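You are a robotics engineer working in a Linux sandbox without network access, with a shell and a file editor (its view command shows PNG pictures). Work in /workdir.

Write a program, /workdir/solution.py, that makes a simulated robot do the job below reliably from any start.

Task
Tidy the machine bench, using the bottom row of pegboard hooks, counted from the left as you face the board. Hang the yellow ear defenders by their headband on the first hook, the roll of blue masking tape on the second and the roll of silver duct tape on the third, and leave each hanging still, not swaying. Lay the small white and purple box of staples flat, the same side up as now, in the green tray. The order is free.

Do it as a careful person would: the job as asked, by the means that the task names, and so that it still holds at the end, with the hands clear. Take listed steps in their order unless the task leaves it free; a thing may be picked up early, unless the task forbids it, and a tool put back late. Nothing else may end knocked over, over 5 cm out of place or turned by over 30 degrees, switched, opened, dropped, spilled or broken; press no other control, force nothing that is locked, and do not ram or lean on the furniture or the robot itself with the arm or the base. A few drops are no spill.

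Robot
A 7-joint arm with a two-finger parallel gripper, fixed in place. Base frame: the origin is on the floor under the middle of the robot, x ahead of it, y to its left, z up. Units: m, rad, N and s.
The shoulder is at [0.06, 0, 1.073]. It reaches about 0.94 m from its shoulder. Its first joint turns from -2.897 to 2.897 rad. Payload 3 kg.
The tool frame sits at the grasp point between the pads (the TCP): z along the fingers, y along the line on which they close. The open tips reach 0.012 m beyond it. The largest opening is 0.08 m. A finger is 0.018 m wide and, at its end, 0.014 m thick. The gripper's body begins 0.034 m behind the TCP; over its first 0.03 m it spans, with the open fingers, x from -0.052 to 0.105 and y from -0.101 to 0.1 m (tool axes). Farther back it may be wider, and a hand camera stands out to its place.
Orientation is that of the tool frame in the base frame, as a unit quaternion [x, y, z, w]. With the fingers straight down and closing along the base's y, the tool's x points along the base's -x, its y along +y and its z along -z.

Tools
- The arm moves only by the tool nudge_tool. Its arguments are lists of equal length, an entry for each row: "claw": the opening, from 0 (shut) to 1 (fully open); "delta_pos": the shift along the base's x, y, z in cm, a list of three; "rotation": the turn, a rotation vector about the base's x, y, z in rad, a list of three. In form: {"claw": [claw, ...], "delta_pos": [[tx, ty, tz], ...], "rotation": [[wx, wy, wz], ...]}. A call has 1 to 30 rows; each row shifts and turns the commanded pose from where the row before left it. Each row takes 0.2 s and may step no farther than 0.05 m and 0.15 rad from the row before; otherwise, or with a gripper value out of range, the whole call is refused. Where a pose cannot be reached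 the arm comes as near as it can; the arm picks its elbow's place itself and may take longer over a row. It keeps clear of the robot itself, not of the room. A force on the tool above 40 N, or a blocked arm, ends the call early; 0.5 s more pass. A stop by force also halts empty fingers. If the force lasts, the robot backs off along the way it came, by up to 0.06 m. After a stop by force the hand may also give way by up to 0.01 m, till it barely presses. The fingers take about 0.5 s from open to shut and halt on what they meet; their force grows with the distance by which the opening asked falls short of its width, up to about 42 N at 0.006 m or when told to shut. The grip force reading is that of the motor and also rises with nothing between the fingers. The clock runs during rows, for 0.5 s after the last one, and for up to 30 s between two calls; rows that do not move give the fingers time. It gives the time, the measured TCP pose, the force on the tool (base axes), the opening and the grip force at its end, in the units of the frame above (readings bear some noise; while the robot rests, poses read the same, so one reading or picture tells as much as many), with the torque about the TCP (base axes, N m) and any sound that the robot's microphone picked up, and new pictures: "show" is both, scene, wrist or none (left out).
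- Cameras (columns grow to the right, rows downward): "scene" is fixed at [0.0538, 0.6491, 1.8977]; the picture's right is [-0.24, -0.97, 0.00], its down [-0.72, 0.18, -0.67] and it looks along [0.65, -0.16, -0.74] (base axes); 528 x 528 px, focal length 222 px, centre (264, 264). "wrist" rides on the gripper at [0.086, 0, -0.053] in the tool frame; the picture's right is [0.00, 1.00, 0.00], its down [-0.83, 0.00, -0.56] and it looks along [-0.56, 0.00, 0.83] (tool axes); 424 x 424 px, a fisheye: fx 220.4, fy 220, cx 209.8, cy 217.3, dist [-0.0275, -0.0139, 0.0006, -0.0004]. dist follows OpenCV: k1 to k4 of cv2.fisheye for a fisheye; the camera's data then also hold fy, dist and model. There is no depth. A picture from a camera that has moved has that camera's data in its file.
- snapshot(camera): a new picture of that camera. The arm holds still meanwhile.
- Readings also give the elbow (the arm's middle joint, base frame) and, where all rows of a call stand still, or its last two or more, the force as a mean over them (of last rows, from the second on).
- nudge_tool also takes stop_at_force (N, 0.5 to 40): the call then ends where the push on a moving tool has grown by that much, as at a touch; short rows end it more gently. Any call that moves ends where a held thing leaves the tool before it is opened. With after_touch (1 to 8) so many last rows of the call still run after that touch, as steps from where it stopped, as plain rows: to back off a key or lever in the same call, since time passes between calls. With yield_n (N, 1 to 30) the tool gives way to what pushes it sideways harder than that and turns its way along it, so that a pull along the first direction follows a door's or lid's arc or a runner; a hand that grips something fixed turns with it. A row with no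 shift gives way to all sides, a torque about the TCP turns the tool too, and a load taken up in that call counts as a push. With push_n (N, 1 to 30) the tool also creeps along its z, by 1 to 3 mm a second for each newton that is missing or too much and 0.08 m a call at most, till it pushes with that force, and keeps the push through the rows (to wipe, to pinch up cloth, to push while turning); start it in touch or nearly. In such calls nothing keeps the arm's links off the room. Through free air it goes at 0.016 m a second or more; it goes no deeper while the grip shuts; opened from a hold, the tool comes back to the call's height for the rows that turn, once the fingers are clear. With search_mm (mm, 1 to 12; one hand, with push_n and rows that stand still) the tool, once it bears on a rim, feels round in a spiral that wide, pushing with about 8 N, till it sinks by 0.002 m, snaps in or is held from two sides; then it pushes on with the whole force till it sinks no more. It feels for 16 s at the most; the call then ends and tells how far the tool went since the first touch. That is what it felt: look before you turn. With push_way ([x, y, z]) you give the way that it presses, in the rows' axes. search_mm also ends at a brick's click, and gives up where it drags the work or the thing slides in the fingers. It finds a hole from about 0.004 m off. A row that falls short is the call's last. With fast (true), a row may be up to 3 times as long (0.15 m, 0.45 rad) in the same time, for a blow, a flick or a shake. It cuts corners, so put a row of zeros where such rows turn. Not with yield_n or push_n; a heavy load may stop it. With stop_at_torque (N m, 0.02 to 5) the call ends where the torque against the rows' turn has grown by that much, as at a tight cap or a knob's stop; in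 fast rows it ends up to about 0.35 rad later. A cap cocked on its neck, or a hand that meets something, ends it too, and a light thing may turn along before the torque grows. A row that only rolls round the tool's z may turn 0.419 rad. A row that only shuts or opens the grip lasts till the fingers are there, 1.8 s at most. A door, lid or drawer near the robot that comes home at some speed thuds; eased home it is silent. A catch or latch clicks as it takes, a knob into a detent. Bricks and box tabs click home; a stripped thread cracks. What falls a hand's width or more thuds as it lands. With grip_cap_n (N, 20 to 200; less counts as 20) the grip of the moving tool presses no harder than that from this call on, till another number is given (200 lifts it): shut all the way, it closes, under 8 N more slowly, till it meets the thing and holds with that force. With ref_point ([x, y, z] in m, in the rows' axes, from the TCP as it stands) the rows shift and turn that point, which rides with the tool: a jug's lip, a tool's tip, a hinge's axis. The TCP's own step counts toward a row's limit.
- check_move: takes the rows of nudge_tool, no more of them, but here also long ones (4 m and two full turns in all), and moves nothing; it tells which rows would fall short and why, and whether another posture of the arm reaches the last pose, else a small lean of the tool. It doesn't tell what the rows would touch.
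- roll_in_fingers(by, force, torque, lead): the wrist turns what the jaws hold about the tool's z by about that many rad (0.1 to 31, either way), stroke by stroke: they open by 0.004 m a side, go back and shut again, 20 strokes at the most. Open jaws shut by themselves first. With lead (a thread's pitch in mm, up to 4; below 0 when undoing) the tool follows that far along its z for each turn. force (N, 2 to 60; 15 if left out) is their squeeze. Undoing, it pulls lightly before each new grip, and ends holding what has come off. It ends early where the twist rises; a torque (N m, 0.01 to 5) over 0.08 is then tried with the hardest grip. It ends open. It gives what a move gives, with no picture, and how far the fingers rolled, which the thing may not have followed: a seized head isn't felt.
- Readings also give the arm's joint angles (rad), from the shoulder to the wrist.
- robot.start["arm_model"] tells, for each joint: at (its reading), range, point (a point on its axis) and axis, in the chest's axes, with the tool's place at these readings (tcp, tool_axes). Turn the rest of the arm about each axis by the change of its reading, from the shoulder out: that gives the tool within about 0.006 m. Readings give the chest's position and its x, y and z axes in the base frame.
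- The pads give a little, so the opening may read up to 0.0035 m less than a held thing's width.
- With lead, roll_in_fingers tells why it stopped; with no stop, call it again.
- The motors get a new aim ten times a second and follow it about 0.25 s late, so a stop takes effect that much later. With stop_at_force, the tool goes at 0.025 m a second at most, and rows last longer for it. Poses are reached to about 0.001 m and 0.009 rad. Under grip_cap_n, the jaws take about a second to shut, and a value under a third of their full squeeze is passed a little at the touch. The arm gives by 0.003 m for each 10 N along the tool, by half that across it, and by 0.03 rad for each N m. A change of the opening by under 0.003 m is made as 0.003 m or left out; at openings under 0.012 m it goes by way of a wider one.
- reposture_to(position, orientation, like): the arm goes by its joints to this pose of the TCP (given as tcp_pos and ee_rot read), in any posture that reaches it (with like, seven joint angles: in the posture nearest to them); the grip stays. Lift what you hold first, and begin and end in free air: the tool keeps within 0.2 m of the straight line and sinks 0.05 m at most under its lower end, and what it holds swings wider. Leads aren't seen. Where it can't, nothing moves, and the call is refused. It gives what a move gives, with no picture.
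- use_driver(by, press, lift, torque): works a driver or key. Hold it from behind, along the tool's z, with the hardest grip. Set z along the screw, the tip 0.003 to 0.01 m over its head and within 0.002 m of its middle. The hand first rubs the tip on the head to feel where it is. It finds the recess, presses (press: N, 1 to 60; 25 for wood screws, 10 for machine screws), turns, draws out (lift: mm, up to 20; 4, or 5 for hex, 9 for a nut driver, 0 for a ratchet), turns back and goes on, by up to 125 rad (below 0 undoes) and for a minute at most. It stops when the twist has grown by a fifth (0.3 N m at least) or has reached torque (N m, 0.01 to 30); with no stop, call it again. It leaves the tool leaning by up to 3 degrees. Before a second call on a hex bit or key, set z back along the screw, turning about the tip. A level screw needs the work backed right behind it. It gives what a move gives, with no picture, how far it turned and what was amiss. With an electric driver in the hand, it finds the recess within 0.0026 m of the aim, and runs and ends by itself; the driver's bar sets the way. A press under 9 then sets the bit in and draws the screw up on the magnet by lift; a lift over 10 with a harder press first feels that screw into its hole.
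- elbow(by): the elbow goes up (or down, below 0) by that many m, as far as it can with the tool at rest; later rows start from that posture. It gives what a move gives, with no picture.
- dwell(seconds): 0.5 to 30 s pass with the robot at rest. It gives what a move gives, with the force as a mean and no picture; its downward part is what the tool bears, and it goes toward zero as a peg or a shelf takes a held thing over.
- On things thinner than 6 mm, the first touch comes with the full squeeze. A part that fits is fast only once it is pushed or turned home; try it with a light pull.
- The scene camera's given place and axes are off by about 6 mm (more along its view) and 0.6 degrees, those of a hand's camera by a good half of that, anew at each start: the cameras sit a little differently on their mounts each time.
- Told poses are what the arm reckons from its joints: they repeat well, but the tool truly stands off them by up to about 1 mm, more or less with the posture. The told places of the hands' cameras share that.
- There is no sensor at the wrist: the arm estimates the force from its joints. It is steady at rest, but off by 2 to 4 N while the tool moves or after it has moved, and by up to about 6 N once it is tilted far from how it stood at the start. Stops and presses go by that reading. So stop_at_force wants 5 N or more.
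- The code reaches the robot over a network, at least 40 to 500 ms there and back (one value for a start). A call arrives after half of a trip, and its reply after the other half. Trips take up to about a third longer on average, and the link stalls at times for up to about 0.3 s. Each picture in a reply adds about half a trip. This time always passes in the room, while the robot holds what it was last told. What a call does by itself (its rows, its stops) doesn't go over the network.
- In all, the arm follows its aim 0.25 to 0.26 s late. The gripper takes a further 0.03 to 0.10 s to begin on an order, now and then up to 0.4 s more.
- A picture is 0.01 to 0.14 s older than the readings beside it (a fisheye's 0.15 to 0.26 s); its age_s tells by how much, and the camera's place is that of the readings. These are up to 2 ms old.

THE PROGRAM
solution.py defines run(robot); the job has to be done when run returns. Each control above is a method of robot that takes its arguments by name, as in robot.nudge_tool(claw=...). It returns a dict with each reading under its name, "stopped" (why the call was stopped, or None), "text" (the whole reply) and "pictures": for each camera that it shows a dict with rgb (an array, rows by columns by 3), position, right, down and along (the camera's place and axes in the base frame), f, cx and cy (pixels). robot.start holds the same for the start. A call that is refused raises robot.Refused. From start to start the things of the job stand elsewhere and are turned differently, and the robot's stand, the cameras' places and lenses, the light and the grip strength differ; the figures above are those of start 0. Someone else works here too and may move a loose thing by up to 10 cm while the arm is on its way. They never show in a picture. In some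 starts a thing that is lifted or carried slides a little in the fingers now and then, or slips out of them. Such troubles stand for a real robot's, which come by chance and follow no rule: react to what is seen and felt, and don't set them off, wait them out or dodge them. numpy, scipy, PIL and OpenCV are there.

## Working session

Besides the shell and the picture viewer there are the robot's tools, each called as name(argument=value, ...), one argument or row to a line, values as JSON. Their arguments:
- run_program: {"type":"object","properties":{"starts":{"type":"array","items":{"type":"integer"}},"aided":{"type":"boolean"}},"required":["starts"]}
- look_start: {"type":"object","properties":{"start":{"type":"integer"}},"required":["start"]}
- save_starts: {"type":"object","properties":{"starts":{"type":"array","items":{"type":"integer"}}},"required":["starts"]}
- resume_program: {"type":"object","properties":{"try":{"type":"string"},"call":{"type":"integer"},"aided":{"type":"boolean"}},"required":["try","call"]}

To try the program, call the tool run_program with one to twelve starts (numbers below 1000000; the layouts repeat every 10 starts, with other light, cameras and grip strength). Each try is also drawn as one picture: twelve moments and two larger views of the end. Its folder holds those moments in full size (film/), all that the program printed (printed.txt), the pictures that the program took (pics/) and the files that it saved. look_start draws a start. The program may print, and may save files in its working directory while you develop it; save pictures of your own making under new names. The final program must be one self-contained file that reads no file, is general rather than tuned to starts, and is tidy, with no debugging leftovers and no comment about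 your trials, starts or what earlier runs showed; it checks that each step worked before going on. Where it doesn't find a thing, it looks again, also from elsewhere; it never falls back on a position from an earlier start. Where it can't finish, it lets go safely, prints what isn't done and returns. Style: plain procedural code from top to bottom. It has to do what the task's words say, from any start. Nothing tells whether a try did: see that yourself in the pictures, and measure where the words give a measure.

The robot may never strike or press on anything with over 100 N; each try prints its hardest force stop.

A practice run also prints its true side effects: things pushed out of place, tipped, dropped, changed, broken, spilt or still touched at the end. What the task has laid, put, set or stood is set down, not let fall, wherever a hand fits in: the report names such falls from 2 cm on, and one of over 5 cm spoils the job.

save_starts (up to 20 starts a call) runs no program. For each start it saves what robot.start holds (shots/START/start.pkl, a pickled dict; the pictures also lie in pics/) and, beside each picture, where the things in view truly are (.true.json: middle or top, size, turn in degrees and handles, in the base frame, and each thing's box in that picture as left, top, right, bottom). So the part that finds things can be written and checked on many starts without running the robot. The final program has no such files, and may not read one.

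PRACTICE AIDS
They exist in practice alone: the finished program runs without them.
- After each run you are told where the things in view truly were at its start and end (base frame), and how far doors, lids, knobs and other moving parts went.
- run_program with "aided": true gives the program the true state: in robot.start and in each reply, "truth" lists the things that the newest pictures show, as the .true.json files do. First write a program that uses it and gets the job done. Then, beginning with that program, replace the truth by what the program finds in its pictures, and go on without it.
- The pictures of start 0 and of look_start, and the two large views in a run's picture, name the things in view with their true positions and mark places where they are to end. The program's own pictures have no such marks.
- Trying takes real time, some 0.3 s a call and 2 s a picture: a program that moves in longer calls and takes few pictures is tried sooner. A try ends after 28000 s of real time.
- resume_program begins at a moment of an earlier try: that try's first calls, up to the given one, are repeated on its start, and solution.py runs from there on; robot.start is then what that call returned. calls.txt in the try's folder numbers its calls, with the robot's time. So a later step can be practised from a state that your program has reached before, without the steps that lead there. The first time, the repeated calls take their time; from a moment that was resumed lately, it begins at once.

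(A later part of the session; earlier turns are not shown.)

```bash
cd /workdir/dev; cat src/30_cam.py src/40_board.py; cat off.py tr.py summ.sh; ls /workdir; ls /workdir/runs 2>/dev/null | tail -30
```

```text
# ---------------------------------------------------------------- pictures

def look(s):
    """A new wrist picture, taken once the arm has settled."""
    nudge(s, [[0, 0, 0]], [[0, 0, 0]], show="wrist")
    return wrist_view(s, s.reply)


def wrist_view(s, reply):
    picture = reply["pictures"]["wrist"]
    told = shift(picture["position"]) @ frame(picture["right"], picture["down"], picture["along"])
    return SimpleNamespace(rgb=picture["rgb"], lens=picture, told=told, reply=reply, colours=None, load=[])


def camera_pose(s, view):
    return s.base @ view.told @ s.mount


def lens_spread(lens, angle):
    return np.polyval([*np.asarray(lens["dist"])[::-1], 1.0], np.minimum(angle, 1.4) ** 2)


def project(s, view, points):
    """Pixels at which points appear in the fisheye picture."""
    local, lens = moved(inv(camera_pose(s, view)), points), view.lens
    sideways = np.hypot(local[..., 0], local[..., 1]) + 1e-9
    angle = np.arctan2(sideways, local[..., 2])
    scale = angle * lens_spread(lens, angle) / sideways
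    return local[..., :2] * scale[..., None] * [lens["f"], lens["fy"]] + [lens["cx"], lens["cy"]]


def lens_rays(lens, pixels):
    """Unit rays through pixels, in the camera's axes."""
    flat = (pixels - [lens["cx"], lens["cy"]]) / [lens["f"], lens["fy"]]
    angle = radius = np.linalg.norm(flat, axis=-1) + 1e-9
    for _ in range(8):
        angle = radius / lens_spread(lens, angle)
    return np.concatenate([flat * (np.sin(angle) / radius)[..., None], np.cos(angle)[..., None]], -1)


def on_plane(s, view, pixels, axis, level):
    """Where the rays through pixels meet the plane on which the given coordinate is `level`."""
    camera = camera_pose(s, view)
    rays = lens_rays(view.lens, pixels) @ camera[:3, :3].T
    return camera[:3, 3] + rays * ((level - camera[axis, 3]) / rays[..., axis])[..., None]


def sample(image, pixels):
    """An image's values at an array of pixels; zero outside."""
    pixels = np.float32(pixels)
    flat = pixels if pixels.ndim == 3 else pixels.reshape(1, -1, 2)
    values = cv2.remap(image, flat, None, cv2.INTER_LINEAR)
    return values.reshape(pixels.shape[:-1] + image.shape[2:])


def blur(image, sigma):
    return cv2.GaussianBlur(np.float32(image), (0, 0), sigma)


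def open_view(s, view):
    """1 where the picture shows the room, 0 on the dark rim, the palm, the fingers and the view's load."""
    height, width = view.rgb.shape[:2]
    rays = lens_rays(view.lens, np.stack(np.meshgrid(np.arange(width), np.arange(height)), -1))
    tool = tool_pose(s, view.reply)
    camera = inv(tool) @ camera_pose(s, view)
    along = rays @ camera[:3, :3].T
    past_palm = along[..., 2] * (camera[0, 3] - 0.024) > along[..., 0] * (camera[2, 3] + 0.032)
    mask = np.uint8(past_palm & (blur(view.rgb.max(axis=2), 1.5) > 7) & (rays[..., 2] > np.cos(1.12)))
    for part in [*finger_points(view.reply["width"]), *view.load]:
        cv2.fillConvexPoly(mask, cv2.convexHull(np.int32(project(s, view, moved(tool, part)))), 0)
    return np.float32(cv2.erode(mask, np.ones((7, 7), np.uint8)))


def tints(s, rgb, sigma=0.8):
    """Red over green, green over blue, and brightness: logarithms, all zero for the palm's white."""
    red, green, blue = np.moveaxis(np.log((blur(rgb, sigma) + 2) / s.white), -1, 0).astype(np.float32)
    return red - green, green - blue, (red + green + blue) / 3


def ramp(values, zero, one):
    return np.clip((values - zero) / (one - zero), 0, 1)


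# ---------------------------------------------------------------- the pegboard and its hooks

def board_brown(s, rgb, sigma):
    warm, yellow, light = tints(s, rgb, sigma)
    return (warm > 0.2) & (yellow > 0.25) & (warm > 0.45 * yellow) & (light > -2.5)


def dark_spots(rgb, usable, size):
    """Centres of the dark spots of about the given radius in pixels."""
    red = rgb[..., 0] + 1.0
    depth = blur(red, size) / blur(red, 3.5 * size)
    window = np.ones((2 * int(2.5 * size) + 1,) * 2, np.uint8)
    rows, columns = np.nonzero((depth == cv2.erode(depth, window)) & (depth < 0.95) & usable)
    inside = (np.minimum(rows, columns) > 0) & (rows < red.shape[0] - 1) & (columns < red.shape[1] - 1)
    rows, columns = rows[inside], columns[inside]
    offsets = []
    for down, right in ((0, 1), (1, 0)):
        before, after = depth[rows - down, columns - right], depth[rows + down, columns + right]
        offsets.append((before - after) / (2 * (before + after - 2 * depth[rows, columns]) + 1e-9))
    return np.column_stack([columns + offsets[0], rows + offsets[1]])


def board_plane(s, view):
    """The upright plane on which the holes in a picture form the pegboard's grid, or None."""
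    camera = camera_pose(s, view)
    holes = dark_spots(view.rgb, board_brown(s, view.rgb, 3) & (open_view(s, view) > 0), 1.0)
    rays = lens_rays(view.lens, holes) @ camera[:3, :3].T
    rays = rays[rays[:, 2] > -0.4]
    if len(rays) < 60:
        return None
    rays = rays[::1 + len(rays) // 400]
    depths = 0.3 * 1.004 ** np.arange(270)
    best = (0, 0, 0)
    for heading in np.arctan2(*rays.mean(axis=0)[1::-1]) + np.arange(-1.2, 1.2, 0.01):
        ahead, left, up = moved(turn(Z, -heading), rays).T
        phases = np.float32(2 * np.pi / HOLE_PITCH * depths[:, None, None]
                            * np.array([left, up]) / np.maximum(ahead, 0.1))
        agreement = np.hypot(np.cos(phases).mean(axis=2), np.sin(phases).mean(axis=2)).min(axis=1)
        best = max(best, (agreement.max(), heading, depths[agreement.argmax()]))
    agreement, heading, depth = best
    DEBUG("board_plane", len(rays), np.round(best, 3))
    if agreement < 0.3:
        return None
    return shift(camera[0, 3], camera[1, 3], 0) @ turn(Z, heading) @ shift(depth, 0, 0)


def board_sheet(s, view, ys, zs, out=0.0):
    """The picture laid flat on the board (rows go down it), and where that is in open view."""
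    pixels = project(s, view, grid([-out], ys, zs).reshape(len(ys), len(zs), 3).transpose(1, 0, 2))
    return sample(np.float32(view.rgb), pixels), sample(open_view(s, view), pixels) > 0.99


def board_edge(s, view):
    """The y of the board's left edge."""
    ys = np.arange(0.8, -1.0, -0.002)
    sheet, seen = board_sheet(s, view, ys, np.arange(1.7, 1.2, -0.002))
    brown = cv2.morphologyEx(np.uint8(seen & board_brown(s, sheet, 1)), cv2.MORPH_OPEN, np.ones((5, 5)))
    _, labels, sizes, _ = cv2.connectedComponentsWithStats(brown)
    board = labels == 1 + np.argmax(sizes[1:, cv2.CC_STAT_AREA])
    return ys[np.argmax(board.sum(axis=0) > 40)]


def steel(s, view):
    """How much each pixel looks like bare steel in front of the brown board."""
    blue = np.log(blur(view.rgb[..., 2], 0.6) + 2)
    grey = blue - np.log(blur(view.rgb[..., 0], 0.6) + 2)
    seen = open_view(s, view)
    board = (seen > 0) & board_brown(s, view.rgb, 1)
    lead = [layer - blur(layer * board, 8) / (blur(board, 8) + 1e-6) for layer in (grey, blue)]
    return np.float32(ramp(lead[0], 0.05, 0.6) * ramp(lead[1], -0.35, 0.25) * seen)


def hook_row(s, view):
    """Points on the strip of board between the shelf and the upper hooks, and the steel seen there."""
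    points = 0.001 * grid([-2], range(-30, -700, -1), range(1450, 1570)).reshape(670, 120, 3)
    return points, sample(steel(s, view), project(s, view, points))


def hook_plate(s, view):
    """The pixel at which the first hook's broad plate appears."""
    points, metal = hook_row(s, view)
    return project(s, view, points.reshape(-1, 3)[np.argmax(blur(metal, 8))])


def calibrate(s, views):
    """Fit the board's plane and the camera's seat on the hand to the holes seen from several sides.

    The hook's plate in the first two pictures settles which hole is which; then all holes have to lie
    on one grid. Returns the y and z of a hole, or None if the pictures do not agree.
    """
    base, sights = s.base, []
    plates = [(view, hook_plate(s, view)) for view in views[:2]]
    for view in views:
        _, y, z = camera_pose(s, view)[:3, 3]
        ys, zs = y + np.arange(0.3, -0.3, -0.001), z + np.arange(0.25, -0.25, -0.001)
        sheet, seen = board_sheet(s, view, ys, zs)
        usable = cv2.erode(np.uint8(seen & board_brown(s, sheet, 5)), np.ones((13, 13), np.uint8))
        spots = dark_spots(sheet, usable > 0, 2.5)
        points = np.column_stack([0 * spots[:, 0], [ys[0], zs[0]] - 0.001 * spots])
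        sights.append((view, project(s, view, points)))

    def waves(change):
        s.base = shift(0.003 * change[0], 0, 0) @ turn(Z, 0.01 * change[1]) @ base
        s.mount = shift(0.003 * change[2:5]) @ turn(0.006 * change[5:8])
        return [np.exp(2j * np.pi / HOLE_PITCH * on_plane(s, view, pixels, 0, 0)[:, 1:])
                for view, pixels in sights]

    def plate_gap():
        return np.subtract(*[on_plane(s, view, pixel, 0, -0.002) for view, pixel in plates])

    def misfit(change, one_grid):
        seen = [np.vstack(waves(change))] if one_grid else waves(change)
        off_grid = np.vstack([np.angle(wave / wave.mean(axis=0)) for wave in seen]).ravel() / 0.2
        return np.r_[np.arcsinh(np.arcsinh(off_grid)), plate_gap() * (0 if one_grid else 3000), 3 * change[2:]]

    change = np.zeros(8)
    for one_grid in (False, True):
        change = least_squares(misfit, change, args=(one_grid,), max_nfev=25).x
        DEBUG("calibrate", change.round(2), [np.round(np.angle(w.mean(axis=0)/np.vstack(waves(change)).mean(axis=0))*4.04,1).tolist() for w in waves(change)], plate_gap().round(4))
    agreement = np.vstack(waves(change)).mean(axis=0)
    if np.abs(agreement).min() < 0.6 or np.abs(plate_gap()).max() > 0.008:
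        return None
    return np.angle(agreement) * HOLE_PITCH / (2 * np.pi)


def hook_roots(s, views, hole):
    """Where the tops of the first three hooks' bars leave the board, from the left; None if not seen."""
    rows = [hook_row(s, view) for view in views]
    points, shanks = rows[0][0], np.mean([metal for _, metal in rows], axis=0)
    shanks = cv2.GaussianBlur(shanks, (0, 0), sigmaX=5, sigmaY=1.5)
    found = []
    for _ in range(3):
        column, row = np.unravel_index(np.argmax(shanks), shanks.shape)
        if shanks[column, row] < 0.15:
            return None
        near = np.s_[max(0, column - 30):column + 31, max(0, row - 20):row + 21]
        weight = np.maximum(shanks[near] - 0.5 * shanks[column, row], 0)[..., None]
        found.append((points[near] * weight).sum(axis=(0, 1)) / weight.sum())
        shanks[max(0, column - 80):column + 81] = 0
    DEBUG("shanks", np.array(found)[:, 1:].ravel(), shanks.max())
    _, ys, zs = np.array(found).T
    ys = hole[0] + HOLE_PITCH * np.round((np.sort(ys)[::-1] - hole[0]) / HOLE_PITCH)
    return [np.array([0, y, zs.mean() - 0.007]) for y in ys] if np.ptp(zs) < 0.008 else None


def find_board(s):
    """Look round for the pegboard and set up the room frame. Returns a picture that faces it."""
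    shoulder = arm_chain(s, s.reply["joint angles"])[1][0] * [1, 1, 0]

    def look_out(heading):
        target = hand_pose(shoulder + moved(turn(Z, heading), (0.42, 0, 1.42)), 0.9, heading)
        reposture(s, posture_for(s, target)[1], target)
        return look(s)

    here = tool_pose(s)
    inward = shoulder - here[:3, 3] * [1, 1, 0]
    glide(s, shift(inward * (1 - 0.36 / np.linalg.norm(inward)) + 0.04 * Z) @ here)
    for heading in (0.3, 0.9, -0.3, -0.9, 1.5, -1.5):
        plane = board_plane(s, look_out(heading))
        if plane is not None:
            view = look_out(np.arctan2(plane[1, 0], plane[0, 0]))
            plane = board_plane(s, view)
        if plane is not None:
            s.base = inv(plane) @ s.base
            s.base = shift(0, -board_edge(s, view), 0) @ s.base
            s.knows_room = True
            return view
    raise RuntimeError("the pegboard was not found")


def find_hooks(s):
    """Find the pegboard, calibrate the wrist camera on it and measure the hooks."""
    facing = find_board(s)
    for left, out in ((0, 0), (0.05, 0.04), (-0.05, 0.02)):
        views = []
        for x, y, pitch, heading, roll in ((-0.30, -0.38, 1.0, 0, 0), (-0.27, -0.30, 1.65, 0, np.pi),
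                                           (-0.20, -0.22, 1.65, 0.35, np.pi), (-0.20, -0.47, 1.65, -0.3, np.pi)):
            travel(s, hand_pose((x - out, y + left, 1.47), pitch, heading, roll))
            views.append(look(s))
        hole = calibrate(s, views + [facing])
        roots = None if hole is None else hook_roots(s, views, hole)
        if roots:
            back = shift(0, -0.075 - roots[0][1], 0)
            s.base = back @ s.base
            return {name: moved(back, root) for name, root in zip((EAR, BLUE, DUCT), roots)}
    raise RuntimeError("the hooks were not found")


# offline harness: load sources
import glob, pickle, sys, time
src=''.join(open(f).read() for f in sorted(glob.glob('/workdir/dev/src/[0-9]*.py')))+open('/workdir/dev/dbg.py').read()
exec(compile(src,'all.py','exec'))
open('/workdir/dev/all.py','w').write(src)
class FakeRobot:
    class Refused(Exception): pass
    def __init__(self,start): self.start=start
def state(start):
    s=SimpleNamespace(robot=FakeRobot(start),reply=start,base=np.eye(4),mount=np.eye(4),opening=0.08,held=None,knows_room=True,places={},label_up=1,undisturbed=True,blocked=[])
    s.white=np.median(start['pictures']['wrist']['rgb'][388:408,170:250].reshape(-1,3),axis=0)+2
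    return s
def loadrun(pat):
    d=(glob.glob(f'/workdir/runs/{pat}') or sorted(glob.glob(f'/workdir/runs/{pat}*')))[-1]
    start,log=pickle.load(open(d+'/log.pkl','rb'))
    return state(start),log
from off import *
NAMES={'ear defenders':EAR,'masking tape':BLUE,'duct tape':DUCT,'staple box':BOX,'offcuts tray':TRAY}
def truth(s,*replies):
    out={}
    for r in replies:
      for t in r.get('truth',[]):
        if t['name'] in NAMES and 'centre' in t and t['centre'][2]<1.1:
            n=NAMES[t['name']]
            P=s.base@shift(t['centre'])@turn(Z,np.radians(t['yaw']))
            if n==EAR: P=P@shift(0,-0.044,0)@turn(X,-0.2)
            if n==TRAY: P=P@turn(Z,np.pi/2)
            out[n]=P
    return out
def surveys():
    for d in sorted(glob.glob('/workdir/runs/012_*')):
        s,log=loadrun(d.split('/')[-1]); s.base=log[-1]['base']; s.mount=log[-1]['mount']
        L=[l for l in log if l.get('pictures')][-4:]
        yield d.split('/')[-1],s,[wrist_view(s,l) for l in L],truth(s,*L)
def pics(pat='01[34]_*'):
    for d in sorted(glob.glob('/workdir/runs/'+pat)):
        if not glob.glob(d+'/log.pkl'): continue
        s,log=loadrun(d.split('/')[-1]); s.base=log[-1]['base']; s.mount=log[-1]['mount']
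        for i,l in enumerate(log):
            if l.get('pictures') and np.allclose(l['base'],s.base):
                s.reply=l; yield d.split('/')[-1],i,s,l,wrist_view(s,l)
def share(s,v,name,P):
    colours(s,v); px=project(s,v,moved(P,SHAPES[name].points)); return sample(v.seen,px).mean()
#!/bin/bash
# short digest of runs matching a pattern
for d in /workdir/runs/$1; do echo "== $(basename $d) refused $(grep -c refused $d/debug.txt) routes $(grep -E '^  route' $d/debug.txt | awk '{printf $2}') neg $(grep -E '^  route.*gap -' $d/debug.txt | awk '{printf $4" "}')"; grep -E "$2" $d/debug.txt | cut -c1-${3:-150}; done
dev
pics
runs
shots
solution.py
start0
006_start1
008_start3
009_start3
010_start3
011_start1
011_start4
011_start6
012_start0
012_start15
012_start17
012_start18
012_start19
012_start2
012_start21
012_start23
013_start2
014_start0
014_start1
014_start17
014_start18
014_start19
014_start3
014_start4
014_start5
014_start6
015_start1
015_start17
015_start18
015_start19
015_start6
```

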